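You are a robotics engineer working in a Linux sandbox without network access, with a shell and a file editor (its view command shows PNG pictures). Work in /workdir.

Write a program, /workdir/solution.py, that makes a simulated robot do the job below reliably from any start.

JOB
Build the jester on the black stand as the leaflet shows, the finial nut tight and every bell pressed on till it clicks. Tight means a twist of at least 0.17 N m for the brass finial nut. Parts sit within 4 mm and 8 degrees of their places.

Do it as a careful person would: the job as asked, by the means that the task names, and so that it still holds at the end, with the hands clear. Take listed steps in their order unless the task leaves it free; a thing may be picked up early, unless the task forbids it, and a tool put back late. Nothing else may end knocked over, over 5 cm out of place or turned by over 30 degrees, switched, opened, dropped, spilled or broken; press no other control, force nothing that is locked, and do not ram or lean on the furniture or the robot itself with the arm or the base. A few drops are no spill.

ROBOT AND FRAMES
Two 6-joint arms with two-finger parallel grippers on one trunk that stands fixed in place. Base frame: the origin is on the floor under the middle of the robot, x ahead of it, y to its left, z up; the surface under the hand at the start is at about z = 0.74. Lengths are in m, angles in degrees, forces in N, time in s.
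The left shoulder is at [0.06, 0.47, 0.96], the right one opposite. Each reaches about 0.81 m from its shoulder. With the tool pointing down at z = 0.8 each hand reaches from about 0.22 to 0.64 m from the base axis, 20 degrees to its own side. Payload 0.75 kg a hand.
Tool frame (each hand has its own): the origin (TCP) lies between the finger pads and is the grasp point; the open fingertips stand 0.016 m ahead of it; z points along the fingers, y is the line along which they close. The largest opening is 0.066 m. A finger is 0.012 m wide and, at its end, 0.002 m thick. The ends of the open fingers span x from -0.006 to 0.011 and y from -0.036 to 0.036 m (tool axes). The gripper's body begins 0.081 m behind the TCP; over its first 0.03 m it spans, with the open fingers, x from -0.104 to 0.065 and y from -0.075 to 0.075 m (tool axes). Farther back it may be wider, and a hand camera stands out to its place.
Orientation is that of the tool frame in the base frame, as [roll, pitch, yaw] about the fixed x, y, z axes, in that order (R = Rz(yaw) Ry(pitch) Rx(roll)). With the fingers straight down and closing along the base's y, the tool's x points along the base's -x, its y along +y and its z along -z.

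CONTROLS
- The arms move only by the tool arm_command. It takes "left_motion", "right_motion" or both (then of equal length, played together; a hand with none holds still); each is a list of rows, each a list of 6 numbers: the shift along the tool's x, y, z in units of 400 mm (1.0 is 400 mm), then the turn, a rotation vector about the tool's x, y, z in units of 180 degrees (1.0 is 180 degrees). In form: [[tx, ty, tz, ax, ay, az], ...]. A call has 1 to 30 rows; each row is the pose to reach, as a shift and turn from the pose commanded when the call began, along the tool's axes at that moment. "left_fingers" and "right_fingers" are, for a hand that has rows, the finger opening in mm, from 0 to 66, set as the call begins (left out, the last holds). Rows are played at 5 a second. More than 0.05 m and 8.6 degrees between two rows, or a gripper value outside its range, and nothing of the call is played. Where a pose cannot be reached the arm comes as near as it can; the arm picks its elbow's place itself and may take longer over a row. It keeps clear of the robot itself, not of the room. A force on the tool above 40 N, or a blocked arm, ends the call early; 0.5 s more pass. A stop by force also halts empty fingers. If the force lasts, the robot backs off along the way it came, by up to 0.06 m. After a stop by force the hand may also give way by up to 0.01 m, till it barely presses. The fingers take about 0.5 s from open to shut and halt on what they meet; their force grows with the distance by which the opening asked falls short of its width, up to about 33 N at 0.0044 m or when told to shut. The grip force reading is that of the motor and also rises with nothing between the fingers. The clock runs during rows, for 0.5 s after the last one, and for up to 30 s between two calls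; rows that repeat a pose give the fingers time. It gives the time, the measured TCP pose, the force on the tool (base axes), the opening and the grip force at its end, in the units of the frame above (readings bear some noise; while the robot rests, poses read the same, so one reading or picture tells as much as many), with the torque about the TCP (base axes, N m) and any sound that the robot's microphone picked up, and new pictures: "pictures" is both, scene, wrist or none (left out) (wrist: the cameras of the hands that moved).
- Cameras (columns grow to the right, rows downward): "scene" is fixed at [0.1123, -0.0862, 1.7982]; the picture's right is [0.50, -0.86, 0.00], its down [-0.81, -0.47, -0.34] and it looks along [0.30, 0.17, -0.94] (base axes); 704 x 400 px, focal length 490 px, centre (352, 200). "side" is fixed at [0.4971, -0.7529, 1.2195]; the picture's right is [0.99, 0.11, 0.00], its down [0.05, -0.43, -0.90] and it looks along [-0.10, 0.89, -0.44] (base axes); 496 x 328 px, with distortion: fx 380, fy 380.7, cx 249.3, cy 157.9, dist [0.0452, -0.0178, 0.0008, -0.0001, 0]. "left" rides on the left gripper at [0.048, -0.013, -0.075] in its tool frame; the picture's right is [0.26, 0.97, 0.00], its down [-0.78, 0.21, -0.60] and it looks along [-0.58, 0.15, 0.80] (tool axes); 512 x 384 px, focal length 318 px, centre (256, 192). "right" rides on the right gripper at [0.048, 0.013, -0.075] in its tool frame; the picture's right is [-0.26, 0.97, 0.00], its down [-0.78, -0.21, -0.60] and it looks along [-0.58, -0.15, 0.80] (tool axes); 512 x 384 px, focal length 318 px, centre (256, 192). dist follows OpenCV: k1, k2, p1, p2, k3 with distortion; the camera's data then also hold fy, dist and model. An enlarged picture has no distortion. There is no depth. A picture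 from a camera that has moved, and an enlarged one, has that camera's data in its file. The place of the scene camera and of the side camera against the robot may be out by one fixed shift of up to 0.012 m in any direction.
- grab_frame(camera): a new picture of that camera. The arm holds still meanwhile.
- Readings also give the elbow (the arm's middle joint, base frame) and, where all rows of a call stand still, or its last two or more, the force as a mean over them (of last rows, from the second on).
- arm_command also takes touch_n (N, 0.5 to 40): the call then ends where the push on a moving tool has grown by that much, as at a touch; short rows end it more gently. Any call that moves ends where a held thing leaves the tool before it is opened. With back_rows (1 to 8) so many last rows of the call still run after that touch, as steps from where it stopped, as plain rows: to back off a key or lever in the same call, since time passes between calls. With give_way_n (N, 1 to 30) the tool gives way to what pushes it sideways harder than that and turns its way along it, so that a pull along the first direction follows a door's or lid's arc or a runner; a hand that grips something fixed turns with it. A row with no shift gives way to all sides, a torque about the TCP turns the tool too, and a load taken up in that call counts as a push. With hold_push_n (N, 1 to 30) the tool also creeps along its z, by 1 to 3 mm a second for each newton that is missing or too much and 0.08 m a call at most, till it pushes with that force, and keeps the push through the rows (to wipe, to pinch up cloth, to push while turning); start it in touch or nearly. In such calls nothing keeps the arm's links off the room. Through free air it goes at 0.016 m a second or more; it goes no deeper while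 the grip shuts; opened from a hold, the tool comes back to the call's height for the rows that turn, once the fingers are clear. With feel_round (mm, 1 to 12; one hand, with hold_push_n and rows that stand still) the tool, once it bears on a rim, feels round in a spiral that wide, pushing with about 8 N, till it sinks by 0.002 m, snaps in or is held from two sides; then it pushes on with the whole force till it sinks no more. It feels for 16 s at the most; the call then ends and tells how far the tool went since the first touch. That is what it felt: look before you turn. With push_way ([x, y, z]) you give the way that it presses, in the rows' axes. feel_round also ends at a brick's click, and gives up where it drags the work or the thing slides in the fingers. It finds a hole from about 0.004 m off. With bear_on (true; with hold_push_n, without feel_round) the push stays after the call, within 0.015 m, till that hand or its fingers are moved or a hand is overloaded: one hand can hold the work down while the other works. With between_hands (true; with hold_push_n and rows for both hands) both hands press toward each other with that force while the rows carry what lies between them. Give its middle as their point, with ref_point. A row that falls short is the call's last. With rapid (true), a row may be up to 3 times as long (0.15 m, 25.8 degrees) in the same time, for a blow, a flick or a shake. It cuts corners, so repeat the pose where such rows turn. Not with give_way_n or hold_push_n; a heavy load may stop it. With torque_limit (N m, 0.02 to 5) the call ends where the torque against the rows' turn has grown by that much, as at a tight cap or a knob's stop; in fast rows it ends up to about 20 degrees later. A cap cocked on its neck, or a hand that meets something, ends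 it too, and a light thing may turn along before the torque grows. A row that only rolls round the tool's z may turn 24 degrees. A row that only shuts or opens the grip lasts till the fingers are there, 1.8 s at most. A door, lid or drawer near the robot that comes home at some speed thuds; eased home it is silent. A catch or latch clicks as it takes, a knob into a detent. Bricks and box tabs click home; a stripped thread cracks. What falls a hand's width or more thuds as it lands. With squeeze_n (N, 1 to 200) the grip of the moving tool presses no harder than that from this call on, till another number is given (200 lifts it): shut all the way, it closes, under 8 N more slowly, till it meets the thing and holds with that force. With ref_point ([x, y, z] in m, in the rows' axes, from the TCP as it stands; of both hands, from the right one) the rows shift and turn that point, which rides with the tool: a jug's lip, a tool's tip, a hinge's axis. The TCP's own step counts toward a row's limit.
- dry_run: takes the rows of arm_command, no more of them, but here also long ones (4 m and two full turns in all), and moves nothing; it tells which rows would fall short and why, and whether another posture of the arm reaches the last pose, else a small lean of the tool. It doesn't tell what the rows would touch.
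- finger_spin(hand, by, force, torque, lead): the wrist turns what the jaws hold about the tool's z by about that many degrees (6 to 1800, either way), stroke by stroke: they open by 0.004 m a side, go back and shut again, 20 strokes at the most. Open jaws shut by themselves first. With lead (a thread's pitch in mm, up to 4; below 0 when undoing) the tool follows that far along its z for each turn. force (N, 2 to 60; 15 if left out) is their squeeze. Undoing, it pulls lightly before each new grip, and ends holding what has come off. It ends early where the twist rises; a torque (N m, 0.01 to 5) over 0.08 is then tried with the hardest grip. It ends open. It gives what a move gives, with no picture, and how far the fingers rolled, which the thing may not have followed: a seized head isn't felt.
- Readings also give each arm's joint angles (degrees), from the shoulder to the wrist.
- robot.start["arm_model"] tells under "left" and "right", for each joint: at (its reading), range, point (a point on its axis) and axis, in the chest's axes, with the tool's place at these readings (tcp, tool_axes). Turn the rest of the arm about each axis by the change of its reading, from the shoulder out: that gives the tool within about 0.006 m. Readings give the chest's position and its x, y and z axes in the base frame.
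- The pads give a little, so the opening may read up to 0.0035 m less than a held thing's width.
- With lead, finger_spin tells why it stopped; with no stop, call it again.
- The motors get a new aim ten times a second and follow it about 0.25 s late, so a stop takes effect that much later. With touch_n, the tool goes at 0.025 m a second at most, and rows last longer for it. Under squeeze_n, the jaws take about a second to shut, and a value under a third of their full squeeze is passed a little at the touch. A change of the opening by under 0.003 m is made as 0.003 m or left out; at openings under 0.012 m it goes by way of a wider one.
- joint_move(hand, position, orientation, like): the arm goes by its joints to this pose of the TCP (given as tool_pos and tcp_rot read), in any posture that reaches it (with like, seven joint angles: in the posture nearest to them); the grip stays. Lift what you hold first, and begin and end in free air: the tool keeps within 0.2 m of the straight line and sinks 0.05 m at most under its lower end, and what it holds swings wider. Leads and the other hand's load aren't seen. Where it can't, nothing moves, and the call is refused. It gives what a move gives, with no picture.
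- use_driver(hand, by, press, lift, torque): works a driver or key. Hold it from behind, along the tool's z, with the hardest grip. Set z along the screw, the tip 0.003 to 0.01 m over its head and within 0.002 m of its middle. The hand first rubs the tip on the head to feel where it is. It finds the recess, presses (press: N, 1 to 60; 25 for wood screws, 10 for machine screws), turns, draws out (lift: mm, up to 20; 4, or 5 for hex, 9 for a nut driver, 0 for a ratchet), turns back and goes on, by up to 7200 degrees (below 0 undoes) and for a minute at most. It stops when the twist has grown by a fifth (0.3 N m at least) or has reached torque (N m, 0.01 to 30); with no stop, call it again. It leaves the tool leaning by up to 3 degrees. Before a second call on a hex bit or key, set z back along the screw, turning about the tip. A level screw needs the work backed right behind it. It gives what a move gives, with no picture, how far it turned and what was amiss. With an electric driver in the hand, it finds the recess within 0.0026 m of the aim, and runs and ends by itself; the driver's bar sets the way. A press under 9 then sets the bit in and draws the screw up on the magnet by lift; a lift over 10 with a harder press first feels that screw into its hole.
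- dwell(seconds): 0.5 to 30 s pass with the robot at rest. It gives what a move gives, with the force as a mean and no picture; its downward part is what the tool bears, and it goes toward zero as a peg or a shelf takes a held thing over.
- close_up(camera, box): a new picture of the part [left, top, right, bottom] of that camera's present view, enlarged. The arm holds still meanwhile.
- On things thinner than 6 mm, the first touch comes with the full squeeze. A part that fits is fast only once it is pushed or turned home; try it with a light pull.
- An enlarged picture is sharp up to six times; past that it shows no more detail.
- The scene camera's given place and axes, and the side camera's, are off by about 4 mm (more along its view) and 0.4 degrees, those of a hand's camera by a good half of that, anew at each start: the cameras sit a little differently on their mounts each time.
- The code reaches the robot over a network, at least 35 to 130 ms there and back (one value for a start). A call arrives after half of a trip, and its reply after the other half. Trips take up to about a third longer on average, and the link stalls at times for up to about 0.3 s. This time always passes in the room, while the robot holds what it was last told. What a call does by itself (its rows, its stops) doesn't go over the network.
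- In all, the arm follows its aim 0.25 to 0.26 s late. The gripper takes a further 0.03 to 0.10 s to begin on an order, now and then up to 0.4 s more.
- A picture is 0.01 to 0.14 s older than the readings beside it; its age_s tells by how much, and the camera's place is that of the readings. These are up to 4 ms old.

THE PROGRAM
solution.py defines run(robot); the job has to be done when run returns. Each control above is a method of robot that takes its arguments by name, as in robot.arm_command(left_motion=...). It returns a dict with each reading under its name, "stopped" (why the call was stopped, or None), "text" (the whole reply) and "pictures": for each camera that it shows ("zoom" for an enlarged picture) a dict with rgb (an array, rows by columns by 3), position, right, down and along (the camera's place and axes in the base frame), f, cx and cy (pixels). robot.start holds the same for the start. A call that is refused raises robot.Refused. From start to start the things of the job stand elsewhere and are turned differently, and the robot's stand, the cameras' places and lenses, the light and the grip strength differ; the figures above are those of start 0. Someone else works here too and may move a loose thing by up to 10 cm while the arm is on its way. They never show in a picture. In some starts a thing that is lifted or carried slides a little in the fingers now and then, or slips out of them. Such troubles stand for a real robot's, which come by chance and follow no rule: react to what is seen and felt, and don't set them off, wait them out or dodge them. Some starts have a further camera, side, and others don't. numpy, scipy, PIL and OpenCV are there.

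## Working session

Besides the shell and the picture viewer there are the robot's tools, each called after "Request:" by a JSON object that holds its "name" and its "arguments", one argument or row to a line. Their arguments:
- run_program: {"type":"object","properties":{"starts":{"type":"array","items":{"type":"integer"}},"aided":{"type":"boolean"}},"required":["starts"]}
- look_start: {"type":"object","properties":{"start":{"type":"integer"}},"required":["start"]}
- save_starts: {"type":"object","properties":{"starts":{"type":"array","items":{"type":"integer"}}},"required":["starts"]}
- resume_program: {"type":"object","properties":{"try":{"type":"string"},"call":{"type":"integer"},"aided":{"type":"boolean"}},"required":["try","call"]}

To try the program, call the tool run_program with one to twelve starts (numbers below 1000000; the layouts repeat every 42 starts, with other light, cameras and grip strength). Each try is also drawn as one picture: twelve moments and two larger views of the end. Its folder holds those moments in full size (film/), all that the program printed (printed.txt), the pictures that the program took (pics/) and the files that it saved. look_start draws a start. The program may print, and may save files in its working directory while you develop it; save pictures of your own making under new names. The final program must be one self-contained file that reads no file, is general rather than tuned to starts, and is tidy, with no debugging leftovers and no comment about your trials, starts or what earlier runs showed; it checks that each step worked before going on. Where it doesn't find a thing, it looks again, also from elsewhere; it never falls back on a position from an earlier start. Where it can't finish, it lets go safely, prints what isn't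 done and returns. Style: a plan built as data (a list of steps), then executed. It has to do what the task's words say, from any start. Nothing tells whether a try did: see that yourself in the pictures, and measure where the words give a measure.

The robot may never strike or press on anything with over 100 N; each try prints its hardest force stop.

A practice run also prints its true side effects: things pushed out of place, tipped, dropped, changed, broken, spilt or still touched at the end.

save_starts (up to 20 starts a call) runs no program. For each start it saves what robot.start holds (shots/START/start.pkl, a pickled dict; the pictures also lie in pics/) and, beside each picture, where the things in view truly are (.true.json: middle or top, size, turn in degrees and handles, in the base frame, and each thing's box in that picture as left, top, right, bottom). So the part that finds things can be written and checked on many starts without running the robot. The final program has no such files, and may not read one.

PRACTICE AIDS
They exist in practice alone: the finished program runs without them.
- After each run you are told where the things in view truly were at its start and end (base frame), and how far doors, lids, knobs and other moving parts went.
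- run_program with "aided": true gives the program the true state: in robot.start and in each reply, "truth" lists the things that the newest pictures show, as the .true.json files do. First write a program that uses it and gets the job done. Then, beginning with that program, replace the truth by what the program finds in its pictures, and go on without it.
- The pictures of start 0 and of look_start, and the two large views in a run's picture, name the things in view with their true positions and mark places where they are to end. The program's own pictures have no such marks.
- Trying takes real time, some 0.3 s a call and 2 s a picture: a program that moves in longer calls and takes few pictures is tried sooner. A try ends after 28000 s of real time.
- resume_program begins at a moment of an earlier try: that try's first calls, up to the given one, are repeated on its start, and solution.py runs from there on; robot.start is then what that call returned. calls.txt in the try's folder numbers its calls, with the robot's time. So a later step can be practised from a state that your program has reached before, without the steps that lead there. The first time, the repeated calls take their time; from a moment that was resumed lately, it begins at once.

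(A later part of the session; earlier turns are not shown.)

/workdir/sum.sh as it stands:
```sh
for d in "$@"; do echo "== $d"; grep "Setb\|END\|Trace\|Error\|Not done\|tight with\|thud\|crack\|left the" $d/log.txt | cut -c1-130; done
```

```bash
cd /workdir && sh sum.sh runs/047* 2>&1 | cut -c1-150
```

```text
== runs/047_start170
1001 The nut is tight with 0.26 N m
1164 Setback: the red horn is not where it was
1253 Setback: neither hand can get hold of the red horn
1372 Setback: neither hand can get hold of the red horn
1384 Setback: neither hand can get hold of the red horn
1410 Setback: the fingers do not get round the red horn
1440 Setback: the red horn has moved
1460 Setback: the red horn has moved
1482 Setback: the red horn has moved
1502 Setback: the red horn has moved
1518 Setback: neither hand can get hold of the red horn
1535 Setback: the red horn has moved
1557 Setback: the red horn has moved
1577 Setback: the red horn has moved
1598 Setback: the red horn has moved
1606 Not done: stand the horns in the crown
1606 Not done: press the gold bells on the horns
1606 END real 3056 cpu 249
== runs/047_start32
 266 Setback: the silver bell is not where it was
 364 Setback: the silver bell does not click
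 452 Setback: the silver bell is not where it was
1285 The nut is tight with 0.22 N m
1452    >> 1452 heard: thud
1452    >> 1452 stopped in row 6 (left hand): the held thing left the tool; the commanded pose is now the measured one
1452 Setback: the left arm was stopped: stopped in row 6 (left hand): the held thing left the tool; the commanded pose is now the 
1508 Setback: the fingers do not get round the green horn
1804 Setback: the green horn does not go on
1845 Setback: the green horn is not where it was
2160    >> 2160 stopped in row 5 (right hand): the held thing left the tool; the commanded pose is now the measured one
2160 Setback: the right arm was stopped: stopped in row 5 (right hand): the held thing left the tool; the commanded pose is now th
2256 Setback: the red horn has moved
2709 END real 4706 cpu 490
== runs/047_start33
 924 The nut is tight with 0.27 N m
1735 END real 3101 cpu 280
== runs/047_start34
1148 The nut is tight with 0.25 N m
1812 END real 3371 cpu 222
== runs/047_start35
 625 Setback: the head is not in its place
 780 Setback: the crown slides out of the fingers
1342 The nut is tight with 0.26 N m
1420 Setback: the right arm does not reach there
2255 END real 4238 cpu 345
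== runs/047_start36
 301 Setback: the silver bell is not where it was
1169 The nut is tight with 0.27 N m
1376 Setback: neither hand can get hold of the red horn
1388 Setback: neither hand can get hold of the red horn
1801 Setback: the gold bell does not click
2055 END real 3868 cpu 336
== runs/047_start37
  82 Setback: the ruff has moved
  95 Setback: the ruff is not where it was
 393 Setback: the silver bell does not click
1200 The nut is tight with 0.22 N m
1948 END real 3452 cpu 305
== runs/047_start38
1020 The nut is tight with 0.26 N m
1825 END real 3264 cpu 250
== runs/047_start39
  82 Setback: the ruff has moved
  95 Setback: the ruff is not where it was
1013 The nut is tight with 0.26 N m
1150 Setback: the right arm does not reach there
1863 END real 3335 cpu 333
== runs/047_start40
 998 The nut is tight with 0.26 N m
1756 END real 3062 cpu 257
== runs/047_start41
 476 Setback: the head has moved
 504 Setback: the head is not where it was
1122 The nut is tight with 0.27 N m
1417 Setback: the fingers do not get round the green horn
1533 Setback: neither hand can get hold of the red horn
1545 Setback: neither hand can get hold of the red horn
1572 Setback: the fingers do not get round the red horn
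2024 END real 3479 cpu 359
== runs/047_start64
  82 Setback: the ruff has moved
  95 Setback: the ruff is not where it was
1146 The nut is tight with 0.24 N m
1301 Setback: the fingers missed the red horn
1360 Setback: the fingers missed the red horn
1457    >> 1457 stopped in row 3 (left hand): the held thing left the tool; the commanded pose is now the measured one
1457 Setback: the left arm was stopped: stopped in row 3 (left hand): the held thing left the tool; the commanded pose is now the 
1535 Setback: the red horn is not where it was
1607 Setback: the red horn is not where it was
1680 Setback: the red horn is not where it was
1768 Setback: the red horn is not where it was
1858 Setback: the red horn is not where it was
1931 Setback: the red horn is not where it was
2004 Setback: the red horn is not where it was
2078 Setback: the red horn is not where it was
2150 Setback: the red horn is not where it was
2157 Not done: stand the horns in the crown
2157 Not done: press the gold bells on the horns
2157 END real 3706 cpu 402
```

```bash
cd /workdir && for r in 047_start64 047_start170; do echo == $r; sed -n '/follow_face/,$p' runs/$r/log.txt | grep -v 'align\|take_bear\|sight_host\|follow_host\|CHECKP\|follow_rack\|free_hands\|FIT' | cut -c1-130 | head -120; done
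```

```text
== 047_start64
1160    follow_face [0.0 0.0 0.0 -0.0 -0.0 -0.0] #194
1160 Done: see which way the face looks
1170    inspect green horn 0.60 [662.5 -219.3 756.1] moved 0.5 tilt 90 #196
1170   clear_neighbours
1178    inspect red horn 0.59 [691.5 -138.8 748.3] moved 0.6 tilt 59 #197
1178   relay
1178   take right green horn cost 0.9 w 14/19 lean 17 tilt 15 [19.3 1.3 37.3]
1183    glance_at green horn 0.61 [0.6 -0.5 -0.4 -0.5 -0.3 -0.0] #198
1190    glance_at green horn 0.59 [0.9 -0.5 -0.5 -0.6 -0.5 -0.1] #199
1192    shut w 13.9 [0.2 0.0 1.5]
1195    grip1 0.51 [0.5 -0.0 -0.9 -0.3 1.1 -2.1] w 13.3 #200
1195   set_down
1213    inspect green horn 0.64 [394.5 -82.0 756.2] moved 2.0 tilt 90 #201
1223   take left green horn cost 0.7 w 16/26 lean 32 tilt 2 [5.2 0.2 23.5]
1229    glance_at green horn 0.63 [0.0 -0.2 -0.0 0.3 -0.4 -0.0] #205
1236    glance_at green horn 0.65 [0.4 -0.2 0.1 -0.2 -0.2 -0.2] #206
1238    shut w 16.7 [0.6 -0.0 -0.2]
1241    grip1 0.48 [0.7 -1.0 0.0 -0.7 0.2 0.6] w 16.7 #207
1247    grip1 0.43 [0.0 -0.0 0.3 -0.6 -0.6 -0.0] w 16.7 #208
1256    grip3 0.46 [0.0 0.0 0.1 -0.2 -0.1 -0.1] w 16.7 #209
1256    bearings [0.9 0.4 30.1] slip 0 vantages 2
1261    sink [0.3 0.0 21.6] -> [-0.6 -0.1 -0.4] True F [-6.9 2.2 2.0] lean 62
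1261    sink [-0.6 -0.1 -0.4] -> [-0.6 -0.1 -0.4] True F [-6.9 2.2 2.0] lean 62
1262     press 6 [-0.4 -0.9 -0.5] F [11.0 -2.9 11.7]
1263     press 12 [-0.0 -1.5 -0.5] F [9.2 -1.5 17.6]
1277    is_seated green horn 0.62 [-0.3 0.4 0.7 0.1 0.8 -0.9] #213
1288    inspect red horn 0.72 [645.8 -66.7 756.5] moved 0.5 tilt 90 #215
1288   clear_neighbours
1288   relay
1288   take right red horn cost 5.3 w 8/24 lean 39 tilt 20 [0.2 2.3 -12.8]
1293    glance_at red horn 0.63 [0.2 0.1 -0.2 0.1 -0.1 -0.1] #216
1299    glance_at red horn 0.56 [0.4 0.2 -0.1 0.1 -0.1 -0.1] #217
1301 Setback: the fingers missed the red horn
1317    inspect red horn 0.56 [691.7 -139.3 748.6] moved 0.6 tilt 59 #218
1328   take right red horn cost 0.4 w 17/26 lean 38 tilt 24 [2.1 -0.1 16.5]
1336    glance_at red horn 0.61 [-0.3 0.2 -0.1 0.2 0.0 -0.1] #222
1340    glance_at red horn 0.52 [-0.3 0.1 -0.1 0.2 -0.0 -0.0] #223
1342    shut w 16.3 [1.2 -0.0 0.2]
1345    grip1 0.56 [0.3 -0.0 -0.6 -0.1 -0.4 -0.4] w 16.3 #224
1345   hand_over
1349    grip1 0.67 [-0.0 0.1 0.2 0.0 0.0 -0.2] w 16.3 #225
1349   take left red horn cost 0.7 w 13/21 lean 40 tilt 11 [28.0 0.1 41.4]
1354    glance_at red horn 0.59 [1.7 -0.0 1.8 2.4 -1.4 -0.9] #226
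1358    glance_at red horn 0.56 [2.0 -1.0 3.4 0.9 0.4 -0.2] #227
1360 Setback: the fingers missed the red horn
1367    grip1 0.70 [0.5 -0.0 0.0 -4.1 7.7 1.7] w 16.3 #228
1367   set_down
1386    inspect red horn 0.64 [397.7 -94.9 757.7] moved 0.4 tilt 59 #229
1397   take right red horn cost 0.3 w 16/25 lean 17 tilt 12 [5.7 0.1 23.2]
1404    glance_at red horn 0.57 [-0.3 -0.4 0.5 -0.0 0.5 -0.1] #233
1409    glance_at red horn 0.58 [-0.3 -0.5 0.5 -0.2 0.6 0.0] #234
1411    shut w 16.0 [-1.4 0.0 -0.6]
1414    grip1 0.57 [-0.6 0.2 -0.2 -2.4 -0.4 0.9] w 16.0 #235
1414   hand_over
1417    grip1 0.58 [-0.0 0.1 0.1 0.2 0.1 -0.0] w 16.0 #236
1417   take left red horn cost 0.8 w 13/21 lean 47 tilt 18 [27.8 0.1 41.8]
1422    glance_at red horn 0.63 [0.7 0.6 -0.5 3.1 -0.9 -1.6] #237
1425    glance_at red horn 0.56 [1.4 -0.6 1.7 0.8 0.8 -0.3] #238
1427    shut w 11.6 [0.8 -0.0 -0.1]
1430    grip1 0.56 [0.0 -0.7 1.7 -3.6 -6.4 -0.9] w 11.6 #239
1438    grip1 0.60 [-0.5 0.0 1.1 1.1 -1.9 1.0] w 11.2 #240
1449    grip3 0.46 [-1.4 0.3 2.1 2.7 2.7 1.7] w 11.2 #243
1449    bearings [0.5 -1.1 29.0] slip 4 vantages 2
1457    >> 1457 stopped in row 3 (left hand): the held thing left the tool; the commanded pose is now the measured one
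1457 Setback: the left arm was stopped: stopped in row 3 (left hand): the held thing left the tool; the commanded pose is now the 
1483    is_seated red horn 0.60 [-0.0 0.3 7.1 3.8 2.0 0.3] #250
1483   look_for
1535    inspect red horn 0.06 [765.5 211.6 888.7] moved 0.0 tilt 29 #251
1535 Setback: the red horn is not where it was
1555    is_seated red horn 0.58 [-0.1 0.2 7.1 3.6 2.4 0.0] #256
1555   look_for
1607    inspect red horn 0.03 [762.4 213.1 896.9] moved 0.0 tilt 67 #257
1607 Setback: the red horn is not where it was
1627    is_seated red horn 0.55 [0.3 0.0 7.1 3.4 2.1 0.3] #262
1627   look_for
1680    inspect red horn 0.02 [767.4 219.6 893.6] moved 0.0 tilt 57 #263
1680 Setback: the red horn is not where it was
1700    is_seated red horn 0.60 [0.1 0.0 6.7 2.6 2.3 -0.3] #268
1700   look_for
1768    inspect red horn 0.09 [775.7 12.0 771.0] moved 0.0 tilt 120 #269
1768 Setback: the red horn is not where it was
1790    is_seated red horn 0.61 [0.2 -0.1 7.0 2.5 1.9 0.3] #274
1790   look_for
1858    inspect red horn 0.19 [792.6 15.9 766.8] moved 0.0 tilt 66 #275
1858 Setback: the red horn is not where it was
1878    is_seated red horn 0.58 [0.2 0.0 6.7 3.9 2.6 -0.1] #280
1878   look_for
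1931    inspect red horn 0.10 [777.4 27.5 772.5] moved 0.0 tilt 87 #281
1931 Setback: the red horn is not where it was
1953    is_seated red horn 0.61 [-0.3 -0.1 7.4 3.5 2.5 -0.4] #286
1953   look_for
2004    inspect red horn 0.03 [766.9 218.8 893.5] moved 0.0 tilt 57 #287
2004 Setback: the red horn is not where it was
2026    is_seated red horn 0.58 [0.5 0.2 7.1 3.4 1.8 0.9] #292
2026   look_for
2078    inspect red horn 0.05 [771.6 38.5 767.1] moved 0.0 tilt 62 #293
2078 Setback: the red horn is not where it was
2098    is_seated red horn 0.57 [-0.2 0.2 7.6 3.3 2.7 -0.3] #298
2098   look_for
2150    inspect red horn 0.07 [762.7 27.5 761.8] moved 0.0 tilt 31 #299
2150 Setback: the red horn is not where it was
2157 Not done: stand the horns in the crown
2157 Not done: press the gold bells on the horns
2157 END real 3706 cpu 402
== 047_start170
1015    follow_face [0.0 0.0 0.0 -0.0 -0.0 0.0] #196
1015 Done: see which way the face looks
1025    inspect green horn 0.59 [578.0 -418.9 747.1] moved 3.4 tilt 90 #197
1036   take right green horn cost 0.5 w 17/27 lean 12 tilt 1 [2.0 -0.6 16.4]
1043    glance_at green horn 0.61 [0.5 -0.3 -0.2 -0.3 0.1 0.1] #201
1050    glance_at green horn 0.62 [0.5 -0.1 -0.2 -0.4 0.2 -0.0] #202
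1052    shut w 16.4 [-2.1 0.0 0.0]
1055    grip1 0.65 [0.6 0.8 -0.9 0.4 0.2 0.1] w 16.4 #203
1055   hand_over
1058    grip1 0.65 [0.4 0.1 -0.7 -1.6 0.1 -0.1] w 16.4 #204
1058   take left green horn cost 0.5 w 13/22 lean 29 tilt 26 [22.1 0.1 37.9]
1064    glance_at green horn 0.79 [-0.7 3.0 1.4 0.5 -1.2 1.2] #205
1071    glance_at green horn 0.77 [-0.8 2.6 1.7 1.7 -2.0 2.0] #206
1073    shut w 13.2 [-0.9 0.0 0.3]
1076    grip1 0.70 [-0.7 -0.4 1.9 -0.8 -0.2 1.4] w 13.2 #207
1083    grip1 0.65 [-0.5 0.1 0.3 -0.5 0.9 -0.0] w 13.2 #208
1094    grip3 0.50 [1.0 -0.2 -0.4 -1.0 -2.1 -0.0] w 13.2 #209
1094    bearings [1.7 -1.3 29.4] slip 2 vantages 2
1104     press 5 [0.7 -1.6 3.3] F [8.2 -6.2 10.8]
1105     press 8 [-0.1 -1.4 -0.2] F [9.4 -7.4 13.1]
1105    sink [1.3 1.5 23.3] -> [-0.1 -1.4 -0.2] True F [9.4 -7.4 13.1] lean 41
1105    sink [-0.1 -1.4 -0.2] -> [-0.1 -1.4 -0.2] True F [9.4 -7.4 13.1] lean 41
1106     press 6 [0.6 -2.0 -0.8] F [7.8 -6.0 13.0]
1107     press 12 [0.9 -2.1 -0.9] F [9.2 -7.0 18.0]
1121    is_seated green horn 0.61 [-0.7 0.3 1.3 1.4 0.7 0.1] #213
1132    inspect red horn 0.58 [673.2 -109.4 756.1] moved 0.3 tilt 90 #215
1132   clear_neighbours
1140    inspect green horn 0.60 [707.9 -183.4 750.9] moved 0.9 tilt 87 #216
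1164    inspect red horn 0.30 [688.0 -54.4 738.0] moved 0.0 tilt 25 #220
1164 Setback: the red horn is not where it was
1168   look_for
1202    inspect red horn 0.67 [682.2 -59.8 754.2] moved 13.6 tilt 109 #223
1202   clear_neighbours
1211    inspect red horn 0.57 [673.3 -109.2 756.3] moved 0.3 tilt 90 #225
1211   relay
1211   take right red horn cost 3.7 w 17/25 lean 37 tilt 25 [-2.4 -3.3 7.9]
1216    glance_at red horn 0.55 [-0.3 -0.8 0.3 -0.3 0.7 -0.2] #226
1223    glance_at red horn 0.52 [-0.2 -0.6 0.3 -0.3 0.6 -0.2] #227
1225    shut w 16.1 [-0.4 -0.0 0.7]
1228    grip1 0.57 [-2.6 2.1 -0.3 12.6 4.6 13.7] w 15.6 #228
1228   set_down
1253    inspect red horn 0.62 [688.1 -63.1 747.6] moved 9.4 tilt 90 #231
1253   relay
1253 Setback: neither hand can get hold of the red horn
1265    inspect red horn 0.71 [414.0 -72.9 756.6] moved 1.8 tilt 90 #232
1275   take right red horn cost 0.5 w 16/26 lean 8 tilt 2 [5.3 0.6 23.4]
1282    glance_at red horn 0.70 [-0.1 -0.1 0.2 -0.1 0.2 -0.1] #236
1289    glance_at red horn 0.67 [-0.0 -0.3 0.1 -0.0 0.1 -0.0] #237
1291    shut w 16.3 [0.6 -0.0 0.0]
1294    grip1 0.62 [-1.1 1.1 -0.1 -0.8 -0.1 0.2] w 16.3 #238
1294   hand_over
1297    grip1 0.53 [-0.1 -0.0 0.2 -0.5 -0.2 -0.0] w 16.3 #239
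1297   take left red horn cost 0.7 w 13/21 lean 38 tilt 38 [28.0 -0.2 41.4]
1303    glance_at red horn 0.62 [-0.1 0.8 1.2 0.1 -0.5 0.6] #240
1307    glance_at red horn 0.59 [-0.0 0.4 0.9 -0.2 -0.8 0.4] #241
1309    shut w 11.9 [-0.5 -0.0 -0.5]
1312    grip1 0.57 [-0.1 -0.3 1.2 -1.1 -0.8 0.8] w 11.9 #242
1318    grip1 0.57 [0.0 -0.0 -0.2 0.7 -0.1 -0.8] w 11.9 #243
1329    grip3 0.58 [-0.0 -0.1 0.1 1.4 0.2 -0.7] w 11.9 #244
1329    bearings [-1.1 -0.3 28.1] slip 1 vantages 2
1339     press 5 [3.6 -0.0 1.9] F [2.8 -1.9 10.7]
1340     press 8 [3.7 0.2 1.6] F [5.4 -4.0 15.0]
1343     wriggle True [3.0 0.0 0.0] [2.1 3.5 -2.4]
1343    sink [0.8 -0.0 22.4] -> [2.1 3.5 -2.4] True F [-5.4 7.8 4.8] lean 31
1343    sink [2.1 3.5 -2.4] -> [2.1 3.5 -2.4] True F [-5.4 7.8 4.8] lean 31
1344     press 6 [2.4 3.7 -2.5] F [4.3 -3.3 10.1]
1345     press 12 [3.2 3.8 -2.8] F [5.8 -4.4 17.3]
1361    is_seated red horn 0.58 [-0.6 0.6 1.6 -1.7 -0.3 0.1] #248
1372    inspect red horn 0.64 [688.1 -62.7 747.4] moved 0.5 tilt 90 #250
1372   clear_neighbours
1372   relay
1372 Setback: neither hand can get hold of the red horn
1384    inspect red horn 0.65 [688.2 -62.7 747.7] moved 0.3 tilt 90 #252
1384   clear_neighbours
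1384   relay
1384 Setback: neither hand can get hold of the red horn
1396    inspect red horn 0.62 [688.0 -62.7 747.4] moved 0.4 tilt 90 #254
1396   clear_neighbours
1396   relay
1396   take right red horn cost 7.4 w 17/36 lean 48 tilt 20 [0.8 3.9 5.0]
1402    glance_at red horn 0.66 [-0.0 -0.4 0.2 -0.1 -0.2 0.0] #255
1409    glance_at red horn 0.62 [0.5 -0.6 0.1 -0.1 0.1 0.0] #256
1410 Setback: the fingers do not get round the red horn
1435    inspect red horn 0.39 [689.2 -62.3 747.4] moved 1.3 tilt 90 #259
1435   clear_neighbours
1435   relay
1435   take right red horn cost 7.4 w 17/36 lean 48 tilt 20 [0.8 3.9 5.0]
1440    glance_at red horn 0.00 [1.6 -0.8 0.1 -0.1 0.0 0.8] #260
1440 Setback: the red horn has moved
1454    inspect red horn 0.45 [689.2 -62.4 747.6] moved 0.2 tilt 90 #262
1454   clear_neighbours
1454   relay
1454   take right red horn cost 4.0 w 17/24 lean 49 tilt 1 [0.7 3.6 5.0]
1460    glance_at red horn 0.01 [0.1 0.4 0.1 -0.1 -0.0 -0.1] #263
1460 Setback: the red horn has moved
1477    inspect red horn 0.54 [689.3 -62.3 747.3] moved 0.4 tilt 90 #265
1477   clear_neighbours
1477   relay
1477   take right red horn cost 7.4 w 17/36 lean 48 tilt 20 [0.8 3.9 5.0]
1482    glance_at red horn 0.00 [0.8 -0.3 0.1 -0.1 0.0 0.4] #266
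1482 Setback: the red horn has moved
1497    inspect red horn 0.46 [689.3 -62.1 747.3] moved 0.2 tilt 90 #268
1497   clear_neighbours
1497   relay
1497   take right red horn cost 7.4 w 17/36 lean 48 tilt 20 [0.8 3.9 5.0]
1502    glance_at red horn 0.01 [0.8 -0.2 0.1 -0.1 0.1 0.5] #269
1502 Setback: the red horn has moved
1518    inspect red horn 0.53 [689.2 -62.4 747.6] moved 0.4 tilt 90 #271
1518   clear_neighbours
1518   relay
1518 Setback: neither hand can get hold of the red horn
1530    inspect red horn 0.48 [689.1 -62.2 747.6] moved 0.2 tilt 90 #273
1530   clear_neighbours
1530   relay
1530   take right red horn cost 7.4 w 17/36 lean 48 tilt 20 [0.8 3.9 5.0]
1535    glance_at red horn 0.01 [0.1 -0.2 -0.0 -0.0 0.1 0.2] #274
1535 Setback: the red horn has moved
1551    inspect red horn 0.45 [689.1 -62.3 747.9] moved 0.3 tilt 90 #276
1551   clear_neighbours
1551   relay
```

```bash
cd /workdir && wc -l src/* && cat src/n_plan.py
```

```text
   124 src/a_geometry.py
   319 src/b_shapes.py
   119 src/c_chain.py
   196 src/d_picture.py
   157 src/e_fit.py
   180 src/f_arm.py
   251 src/g_bench.py
   176 src/h_search.py
   167 src/i_handling.py
   104 src/j_survey.py
   240 src/k_hands.py
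   356 src/l_fitting.py
   122 src/m_nut.py
   203 src/n_plan.py
  2714 total


# ---------------------------------------------------------------- the plan

@dataclass
class Place:
    """A seat for a kind of thing in its host's frame; entry: the height over it at which the two first meet."""
    kind: Kind
    host: Kind
    seat: np.ndarray
    entry: float
    fasten: object = slide_home

    @property
    def tip(self):
        """The point of the thing that meets its host first."""
        return -TENON * MM * Z * (self.kind in HORNS)

    @property
    def mouth(self):
        """The point of the host that the tip meets."""
        return carry(self.seat, self.tip + self.entry * Z)

    @property
    def rise(self):
        return self.entry + 0.018

    @property
    def turns(self):
        return self.seat @ spins(max(self.kind.symmetry, STAND.symmetry * (self.host is STAND)))

    @property
    def slant(self):
        """The sideways share of the push on a bell, which keeps its host from tipping."""
        return -unit(self.mouth)[2] * unit(self.mouth) * [1, 1, 0] * (self.kind in BELLS)

    def holds(self, bench, arm, thing, grasps, host):
        return Holds(bench, arm, thing, grasps, host.pose @ self.turns, self.rise, swing(host.pose, self.slant))


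@dataclass
class Step:
    words: str
    action: object
    places: list


def on_post(kind, height):
    return [Place(kind, STAND, shift(height * MM * Z), (POST_TOP - height) * MM)]


def loose(bench, kind, place):
    """A loose thing of a kind: the one that is at the place already, or else the handiest."""
    if bench.misses(kind):
        look_for(bench, kind)
    return min((thing for thing in bench.those(kind) if not thing.host), key=lambda thing: (
        norm(origin(thing.pose) - place) > 0.015,
        thing.tries + norm(thing.middle - bench.nearest_arm(thing.middle).chain.shoulder)))


def measure_stand(bench):
    """Finds out how the square post is turned."""
    stand = loose(bench, STAND, origin(bench.mat))
    try:
        sight_host(bench, bench.nearest_arm(stand.middle), stand, 0.14 * Z)
    except Setback:
        bench.forget(stand)
        raise


def clear_space(bench, place, stand):
    """Moves aside the small things that the ruff would cover, unless that proves too hard."""
    def is_covered(thing):
        skin = carry(inverse(stand.pose) @ thing.pose, thing.kind.shape.skin)
        return thing.kind.lean > 90 and norm(skin[:, :2], axis=1).min() < place.kind.shape.radius + 8 * MM

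    for thing in list(filter(is_covered, bench.things)) * (bench.setbacks < 4):
        inspect(bench, thing)
        if is_covered(thing):
            relay(bench, thing)


def is_filled(bench, place, host):
    """Whether a place has its thing, be it one that was lost over it."""
    thing = Thing(place.kind, host.pose @ place.seat, host, place.seat)
    if any(other.host and norm(other.middle - thing.middle) < 0.015 for other in bench.those(place.kind)):
        return True
    lost = [phantom for phantom in bench.lost(place.kind) if norm(origin(phantom.pose - thing.pose)[:2]) < 0.04]
    if not lost or not bench.misses(place.kind):
        return False
    arm = bench.nearest_arm(thing.middle)
    bench.things.append(thing)
    try:
        sight_host(bench, arm, host, place.mouth)
        seated = is_seated(bench, arm, thing, host, place.seat)
    finally:
        bench.things.remove(thing)
    if seated:
        bench.phantoms.remove(lost[-1])
        bench.things.append(Thing(place.kind, thing.pose, None if place.kind in BELLS else host, place.seat))
    return seated and place.kind not in BELLS


def fit_one(bench, place, host):
    """Fetches one thing, fastens it in its place and makes sure that it is there."""
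    if is_filled(bench, place, host):
        return
    thing = loose(bench, place.kind, origin(host.pose @ place.seat))
    thing.tries += 1
    arm = fetch(bench, thing, place, host)
    guide = Guide(bench, arm, place, host)
    guide.line_up()
    try:
        place.fasten(guide)
    finally:
        if thing.kind in BELLS and bench.clicked:
            arm.held, thing.host, thing.pose = None, host, guide.seat
    arm.ease()
    let_go(arm)
    if not thing.host and not is_seated(bench, arm, thing, host, place.seat):
        raise Setback('the %s is not in its place' % thing.kind.name)
    thing.host, thing.seat = host, place.seat


def read_face(bench, place, head):
    """Sees which way the face looks, as the horns' colours go by that."""
    arm = bench.nearest_arm(head.middle)
    if bench.setbacks:
        find_stand(bench, arm)
    else:
        follow_face(bench, arm, head)


PLAN = [
    Step('clear the space round the stand', clear_space, on_post(RUFF, 38)),
    Step('put the ruff on the post', fit_one, on_post(RUFF, 38)),
    Step('press the silver bells on the ruff', fit_one,
         [Place(SILVER_BELL, RUFF, shift(at * MM), PIN_LENGTH * MM, click_on) for at in RUFF_PINS]),
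    Step('put the frill on the post', fit_one, on_post(FRILL, 54)),
    Step('put the head on the post', fit_one, on_post(HEAD, 67)),
    Step('put the crown on the post', fit_one, on_post(CROWN, 123)),
    Step('set the nut on the thread', fit_one, [Place(NUT, CROWN, shift(28 * MM * Z), 5 * MM, set_on_thread)]),
    Step('screw the nut tight', screw_tight, [Place(NUT, CROWN, shift(22 * MM * Z), 6 * MM)]),
    Step('see which way the face looks', read_face, [Place(CROWN, HEAD, shift(56 * MM * Z), 0)]),
    Step('stand the horns in the crown', fit_one,
         [Place(kind, CROWN, spin @ shift(CROWN_HOLE * MM), TENON * MM) for kind, spin in zip(HORNS * 2, spins(4))]),
    Step('press the gold bells on the horns', fit_one,
         [Place(GOLD_BELL, horn, shift(HORN_PIN * MM), PIN_LENGTH * MM, click_on) for horn in HORNS]),
]


def free_hands(bench):
    """After a setback: backs off, and sets down what is still held."""
    for arm in sorted(bench.arms, key=lambda arm: bool(arm.held)):
        arm.fingers(0 if arm.held else None)
        if arm.held and arm.is_empty:
            bench.forget(arm.held)
            arm.held = None
        if arm.held:
            lift_off(bench, arm)
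            with contextlib.suppress(Setback):
                check_grip(bench, arm)
            set_down(bench, arm)
        elif Room(bench, arm).clearance(arm.q, arm.width) < 0.012:
            let_go(arm)
        arm.take_aim()


def stand_back(bench):
    free_hands(bench)
    for arm in bench.arms:
        bench.park(arm)


def persist(bench, action, *arguments, tries=12):
    """Does something, starting afresh with free hands after each setback; tells whether it got done."""
    for bench.setbacks in range(tries):
        try:
            if bench.setbacks:
                free_hands(bench)
            action(bench, *arguments)
            return True
        except (Setback, bench.robot.Refused) as setback:
            print('Setback:', setback)
    return False


def carry_out(bench, step):
    """Fills a step's places, the farthest first, as the nearer things would be in the way."""
    shoulder = bench.nearest_arm(bench.those(STAND)[0].middle).chain.shoulder
    jobs = [(place, host) for place in step.places for host in bench.those(place.host)]
    jobs.sort(key=lambda job: -norm(origin(job[1].pose @ job[0].seat) - shoulder))
    return all(persist(bench, step.action, *job) for job in jobs)


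def run(robot):
    bench, to_do = Bench(robot), list(PLAN)
    if persist(bench, survey, tries=2) and persist(bench, measure_stand):
        while to_do and carry_out(bench, to_do[0]):
            print('Done:', to_do.pop(0).words)
    persist(bench, stand_back, tries=3)
    for step in to_do:
        print('Not done:', step.words)
```

```bash
cd /workdir && cat src/k_hands.py
```

```text
# ---------------------------------------------------------------- taking, passing and setting down

PINCH = FINGERTIP - 4 * MM * Z
EXACT = 0.05 * MM


def glance_at(bench, arm, thing, least):
    """The pose of a thing before the fingers, if so much of it shows where it is supposed."""
    kind = thing.kind
    picture = bench.shoot(arm, thing.middle, kind.shape.radius + 8 * MM)
    metres, degrees = (1.5 * MM, 2.5) if bench.other(arm).held else ([1.5 * MM, 1.5 * MM, 0.3 * MM], [0.7, 0.7, 1.5])
    seen = bench.refit(thing, free(metres, degrees, about=thing.middle - origin(thing.pose)), [picture])
    if seen.share < least * kind.clarity:
        raise Setback('the %s has moved' % kind.name)
    return seen.pose


def reach_for(bench, arm, thing, grasp):
    """Brings the fingers to a thing, looking on the way whether it is still there; returns its pose."""
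    bench.make_way_for(arm)
    arm.fingers(grasp.opening)
    bench.travel(arm, arm.chain.joints(backed(thing.pose @ grasp.frame, STAND_OFF)))
    bench.sight_grid(arm)
    pose = glance_at(bench, arm, thing, 0.33 if bench.setbacks else 0.45)
    tool = pose @ grasp.frame
    arm.glide(backed(tool, 0.03))
    arm.settle(backed(tool, 0.02), tool[:3, 2], within=0.6 * MM)
    glance_at(bench, arm, thing, 0.25 / (1 + bench.setbacks))
    arm.glide(tool, 3 * MM)
    if norm(carry(arm.pose, FINGERTIP) - carry(tool, FINGERTIP)) > 4 * MM:
        raise Setback('the fingers do not get round the %s' % thing.kind.name)
    return pose


def close_on(bench, arm, thing, grasp, squeeze=200):
    pose = reach_for(bench, arm, thing, grasp)
    arm.fingers(0, 7, squeeze_n=squeeze)
    if arm.width < 0.8 * grasp.width - 3 * MM:
        raise Setback('the fingers missed the %s' % thing.kind.name)
    grip = inverse(arm.pose) @ pose
    arm.held, arm.grip = thing, shift(-carry(grip @ grasp.frame, PINCH)[1] * Y) @ grip


def slit_poses(arm, picture):
    """For places along the fingers, the pose of the held bell that lays the slits in its top on dark lines."""
    bell, pose = arm.held.kind, arm.pose @ arm.grip
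    centre, radius = carry(pose, bell.shape.middle), bell.grasps.width[0] / 2
    sight = origin(picture.pose) - centre
    pixels = MM * picture.focal / norm(sight)
    light = np.log(cv2.GaussianBlur(picture.rgb.mean(2), (0, 0), 0.15 * pixels) + 8)
    disc = cv2.getStructuringElement(cv2.MORPH_ELLIPSE, (2 * int(0.9 * pixels) + 1,) * 2)
    lines = cv2.GaussianBlur(ramp(cv2.morphologyEx(light, cv2.MORPH_BLACKHAT, disc), 0.15, 0.6), (0, 0), 0.25 * pixels)
    pitch, roll, yaw = lattice(range(-150, 151, 5), range(-24, 25, 6), range(-42, 43, 6)).T * DEG
    turns = turn(arm.pose[:3, 1], pitch) @ turn(arm.pose[:3, 0], roll) @ frame(rotvec_of(pose)) @ turn(Z, yaw)
    spokes = swing(turns, swing(tool_axes(*lattice(range(0, 360, 90), range(4, 56, 7)).T * DEG), -Z))
    facing = ramp(spokes @ unit(sight), 0.2, 0.5)
    for middle in centre + np.outer(np.r_[0:-13:-1.5, 1.5, 3] * MM, arm.pose[:3, 2]):
        marks = dot(sample(lines, picture.project(middle + radius * spokes)) - 0.2, facing) + np.cos(pitch) - roll ** 2
        yield shift(middle) @ turns[marks.argmax()] @ shift(-bell.shape.middle)


def slipped_poses(arm):
    """The held thing's supposed pose, and those after the turns and slides that it may make between the fingers."""
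    wide = arm.held.kind.lean > 90
    turns = lattice([0, -20, 20], [0, -20, 20, -40, 40], [0, -22, 22]) if wide else np.outer([0, -12, 12], Y)
    slides = shift(np.outer(np.arange(6, 31, 6) * MM, -Z))
    return np.r_[arm.pose @ frame(turns * DEG, PINCH) @ shift(-PINCH), slides @ arm.pose] @ arm.grip


def fit_grip(bench, arm, pictures):
    """Finds out from pictures how the held thing sits in the fingers."""
    thing, kind = arm.held, arm.held.kind
    if arm.is_empty:
        raise Setback('the %s has left the fingers' % kind.name)
    poses = list(slit_poses(arm, pictures[0])) if kind in BELLS else slipped_poses(arm)
    freedom = free([MM, 0.4 * MM, MM], [2, 3, 2], arm.pose, swing(arm.pose, PINCH - origin(arm.grip)))
    seen = bench.refit(thing, freedom, pictures, poses[:1], SLIT_BELLS.get(kind))
    if kind in BELLS or seen.share < 0.9 * kind.clarity:
        other = bench.refit(thing, freedom * (1 if kind in BELLS else 3), pictures, poses, SLIT_BELLS.get(kind))
        seen = seen.or_else(other, 1.25)
    if seen.share < 0.45 * kind.clarity:
        raise Setback('the %s is not made out in the fingers' % kind.name)
    thing.pose, arm.grip = seen.pose, inverse(arm.pose) @ seen.pose


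def check_grip(bench, arm):
    """Looks at the held thing; returns the picture."""
    picture = bench.shoot(arm, arm.held.middle, min(arm.held.kind.shape.radius + 12 * MM, 0.055))
    picture.slack = EXACT
    fit_grip(bench, arm, [picture])
    return picture


def draw_out(bench, arm, rack):
    """Draws a horn upright out of the loose rack; where that comes along, it goes back and tries at a slight lean."""
    horn, start = arm.held, arm.pose

    def look():
        check_grip(bench, arm)
        seen = bench.refit(rack, free(2.5 * MM, 1.5, about=tenon - origin(rack.pose)), [bench.shoot(arm)])
        return carry(seen.pose @ inverse(rack.pose), tenon)[2] if seen.share > 0.4 * RACK.clarity else np.nan

    def go(height):
        arm.glide(frame(lean, tenon + height * Z) @ upright @ inverse(arm.grip), 2 * MM)

    tenon = carry(horn.pose, -TENON / 2 * MM * Z)
    rest, leans = look(), itertools.cycle(np.r_[[0 * Z], np.c_[ring_of(2.5 * DEG, 4), [0] * 4]])
    tenon, upright = carry(horn.pose, -TENON / 2 * MM * Z), turn(Z, azimuth(horn.pose[:3, 0])) @ shift(TENON / 2 * MM * Z)
    lean, drawn = next(leans), 0.
    for _ in range(10):
        go(drawn + 8 * MM)
        if look() > rest + 3 * MM:
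            lean = next(leans)
            go(max(drawn - 2 * MM, 0))
        drawn = horn.pose[2, 3] - tenon[2] - TENON / 2 * MM
        if drawn > (TENON + 2) * MM:
            return follow_rack(bench, rack, [bench.shoot(arm)])
    arm.glide(start, 2 * MM)
    let_go(arm)
    raise Setback('the %s sticks in the rack' % horn.kind.name)


def lift_off(bench, arm):
    """Takes the held thing straight up till it is free."""
    thing, end = arm.held, shift(lift_for(bench, arm.held) * Z) @ arm.pose
    for rack in bench.those(RACK) * (thing.kind in HORNS):
        if (abs(carry(inverse(rack.pose) @ thing.pose, -TENON * MM * Z)) < [0.015, 0.1, 0.02]).all():
            draw_out(bench, arm, rack)
    arm.glide(end)


def pick_up(bench, arm, thing, grasp, squeeze=200):
    thing.lay = thing.pose
    close_on(bench, arm, thing, grasp, squeeze)
    lift_off(bench, arm)
    arm.fingers(0, 2, squeeze_n=200)
    check_grip(bench, arm)
    if (carry(arm.grip @ grasp.frame, PINCH) - PINCH)[2] > 10 * MM:
        arm.slide(carry((thing.lay - thing.pose) @ grasp.frame, PINCH) * Z, 2 * MM)
        let_go(arm)
        raise Setback('the %s slides out of the fingers' % thing.kind.name)


def lift_for(bench, thing):
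    """How far a thing has to go straight up to be free."""
    post = carry(bench.those(STAND)[0].pose, POST_TOP * MM * Z) - origin(thing.pose)
    return max(LIFT, post[2] + 0.015) if norm(post[:2]) < 10 * MM else LIFT


def let_go(arm):
    arm.held = None
    arm.fingers(arm.width + 10 * MM)
    arm.glide(backed(arm.pose, STAND_OFF), 4 * MM)


def set_down(bench, arm, puts=None):
    """Sets the held thing down where it will be easy to take again, for these puts if any are given."""
    thing = arm.held
    for poses in resting_poses(bench, arm, [arm, puts.arm] if puts and thing.kind not in HORNS else bench.arms):
        holds = Holds(bench, arm, thing, present_grasp(arm), poses, LIFT)
        if holds.best(0)[0] < np.inf:
            holds.strains += puts.handiness(bench, thing, poses)[:, None] if puts else 0
            pose = holds.best(0)[1]
            tool = pose @ inverse(arm.grip)
            with contextlib.suppress(NoWay):
                bench.make_way_for(arm)
                bench.travel(arm, arm.chain.joints(shift(LIFT * Z) @ tool))
                arm.settle(shift(8 * MM * Z) @ tool, -Z, within=1.5 * MM)
                arm.glide(shift(-1.5 * MM * Z) @ tool, 2 * MM)
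                return let_go(arm)
    raise Setback('there is no way to set the %s down' % thing.kind.name)


def hand_over(bench, giver, puts):
    thing, taker = giver.held, puts.arm
    cost, pose, grasp = Meeting(bench, thing, present_grasp(giver), puts).best(0)
    if cost == np.inf:
        raise Setback('the %s cannot be passed on as it is held' % thing.kind.name)
    bench.travel(giver, giver.chain.joints(pose @ inverse(giver.grip)))
    check_grip(bench, giver)
    close_on(bench, taker, thing, grasp)
    let_go(giver)
    check_grip(bench, taker)
    bench.park(giver)


def easiest_pick(bench, thing):
    """The cost, the grasp and the arm for just getting hold of a thing, be it awkwardly."""
    return cheapest((*best_grasp(Holds(bench, arm, thing, grasps, thing.pose, lift_for(bench, thing))), arm)
                    for arm in bench.arms for grasps in (thing.kind.grasps, thing.kind.makeshifts))


def relay(bench, thing, puts=None):
    """Moves a thing to a handier place on the mat."""
    cost, grasp, arm = easiest_pick(bench, thing)
    if cost == np.inf:
        raise Setback('neither hand can get hold of the %s' % thing.kind.name)
    pick_up(bench, arm, thing, grasp, 12)
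    set_down(bench, arm, puts)


def clear_neighbours(bench, thing):
    """Sees how the horns next to a thing lie, and moves those away that are much easier to take."""
    skin = cKDTree(carry(thing.pose, thing.kind.shape.skin))
    near = [other for other in bench.things if other.kind in HORNS and other is not thing and not other.host
            and skin.query(carry(other.pose, other.kind.shape.skin))[0].min() < 0.015]
    for other in near:
        inspect(bench, other)
    for other in near:
        if easiest_pick(bench, other)[0] + 3 < easiest_pick(bench, thing)[0]:
            relay(bench, other)
            inspect(bench, thing)


def fetch(bench, thing, place, host):
    """Gets a thing into a hand that can seat it, by way of the other hand or the mat if need be; returns that arm."""
    kind = thing.kind
    for detour in DETOUR * np.array([1, 3, 20, 20]):
        inspect(bench, thing)
        picks = {arm: Holds(bench, arm, thing, kind.grasps, thing.pose, lift_for(bench, thing)) for arm in bench.arms}
        puts = {arm: place.holds(bench, arm, thing, kind.grasps, host) for arm in bench.arms}
        put_cost, _, fitter = cheapest((*best_grasp(puts[arm]), arm) for arm in bench.arms)
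        if put_cost == np.inf:
            raise Setback('neither hand can bring the %s to its place' % kind.name)
        ways = [(*best_grasp(picks[arm], puts[arm]), arm, arm) for arm in bench.arms]
        if kind in HORNS and cheapest(ways)[0] > DETOUR:
            ways += [(*best_grasp(picks[giver], Meeting(bench, thing, kind.grasps, puts[taker]), patience=50), giver, taker)
                     for giver, taker in itertools.permutations(bench.arms) if picks[giver].costs.min() < np.inf]
        cost, grasp, picker, arm = cheapest(ways)
        if cost < DETOUR or cost < easiest_pick(bench, thing)[0] + put_cost + detour:
            sight_host(bench, arm, host, place.mouth)
            pick_up(bench, picker, thing, grasp)
            if picker is not arm:
                hand_over(bench, picker, puts[arm])
            return arm
        clear_neighbours(bench, thing)
        relay(bench, thing, puts[fitter])
    raise Setback('the %s does not come to lie handily' % kind.name)
```

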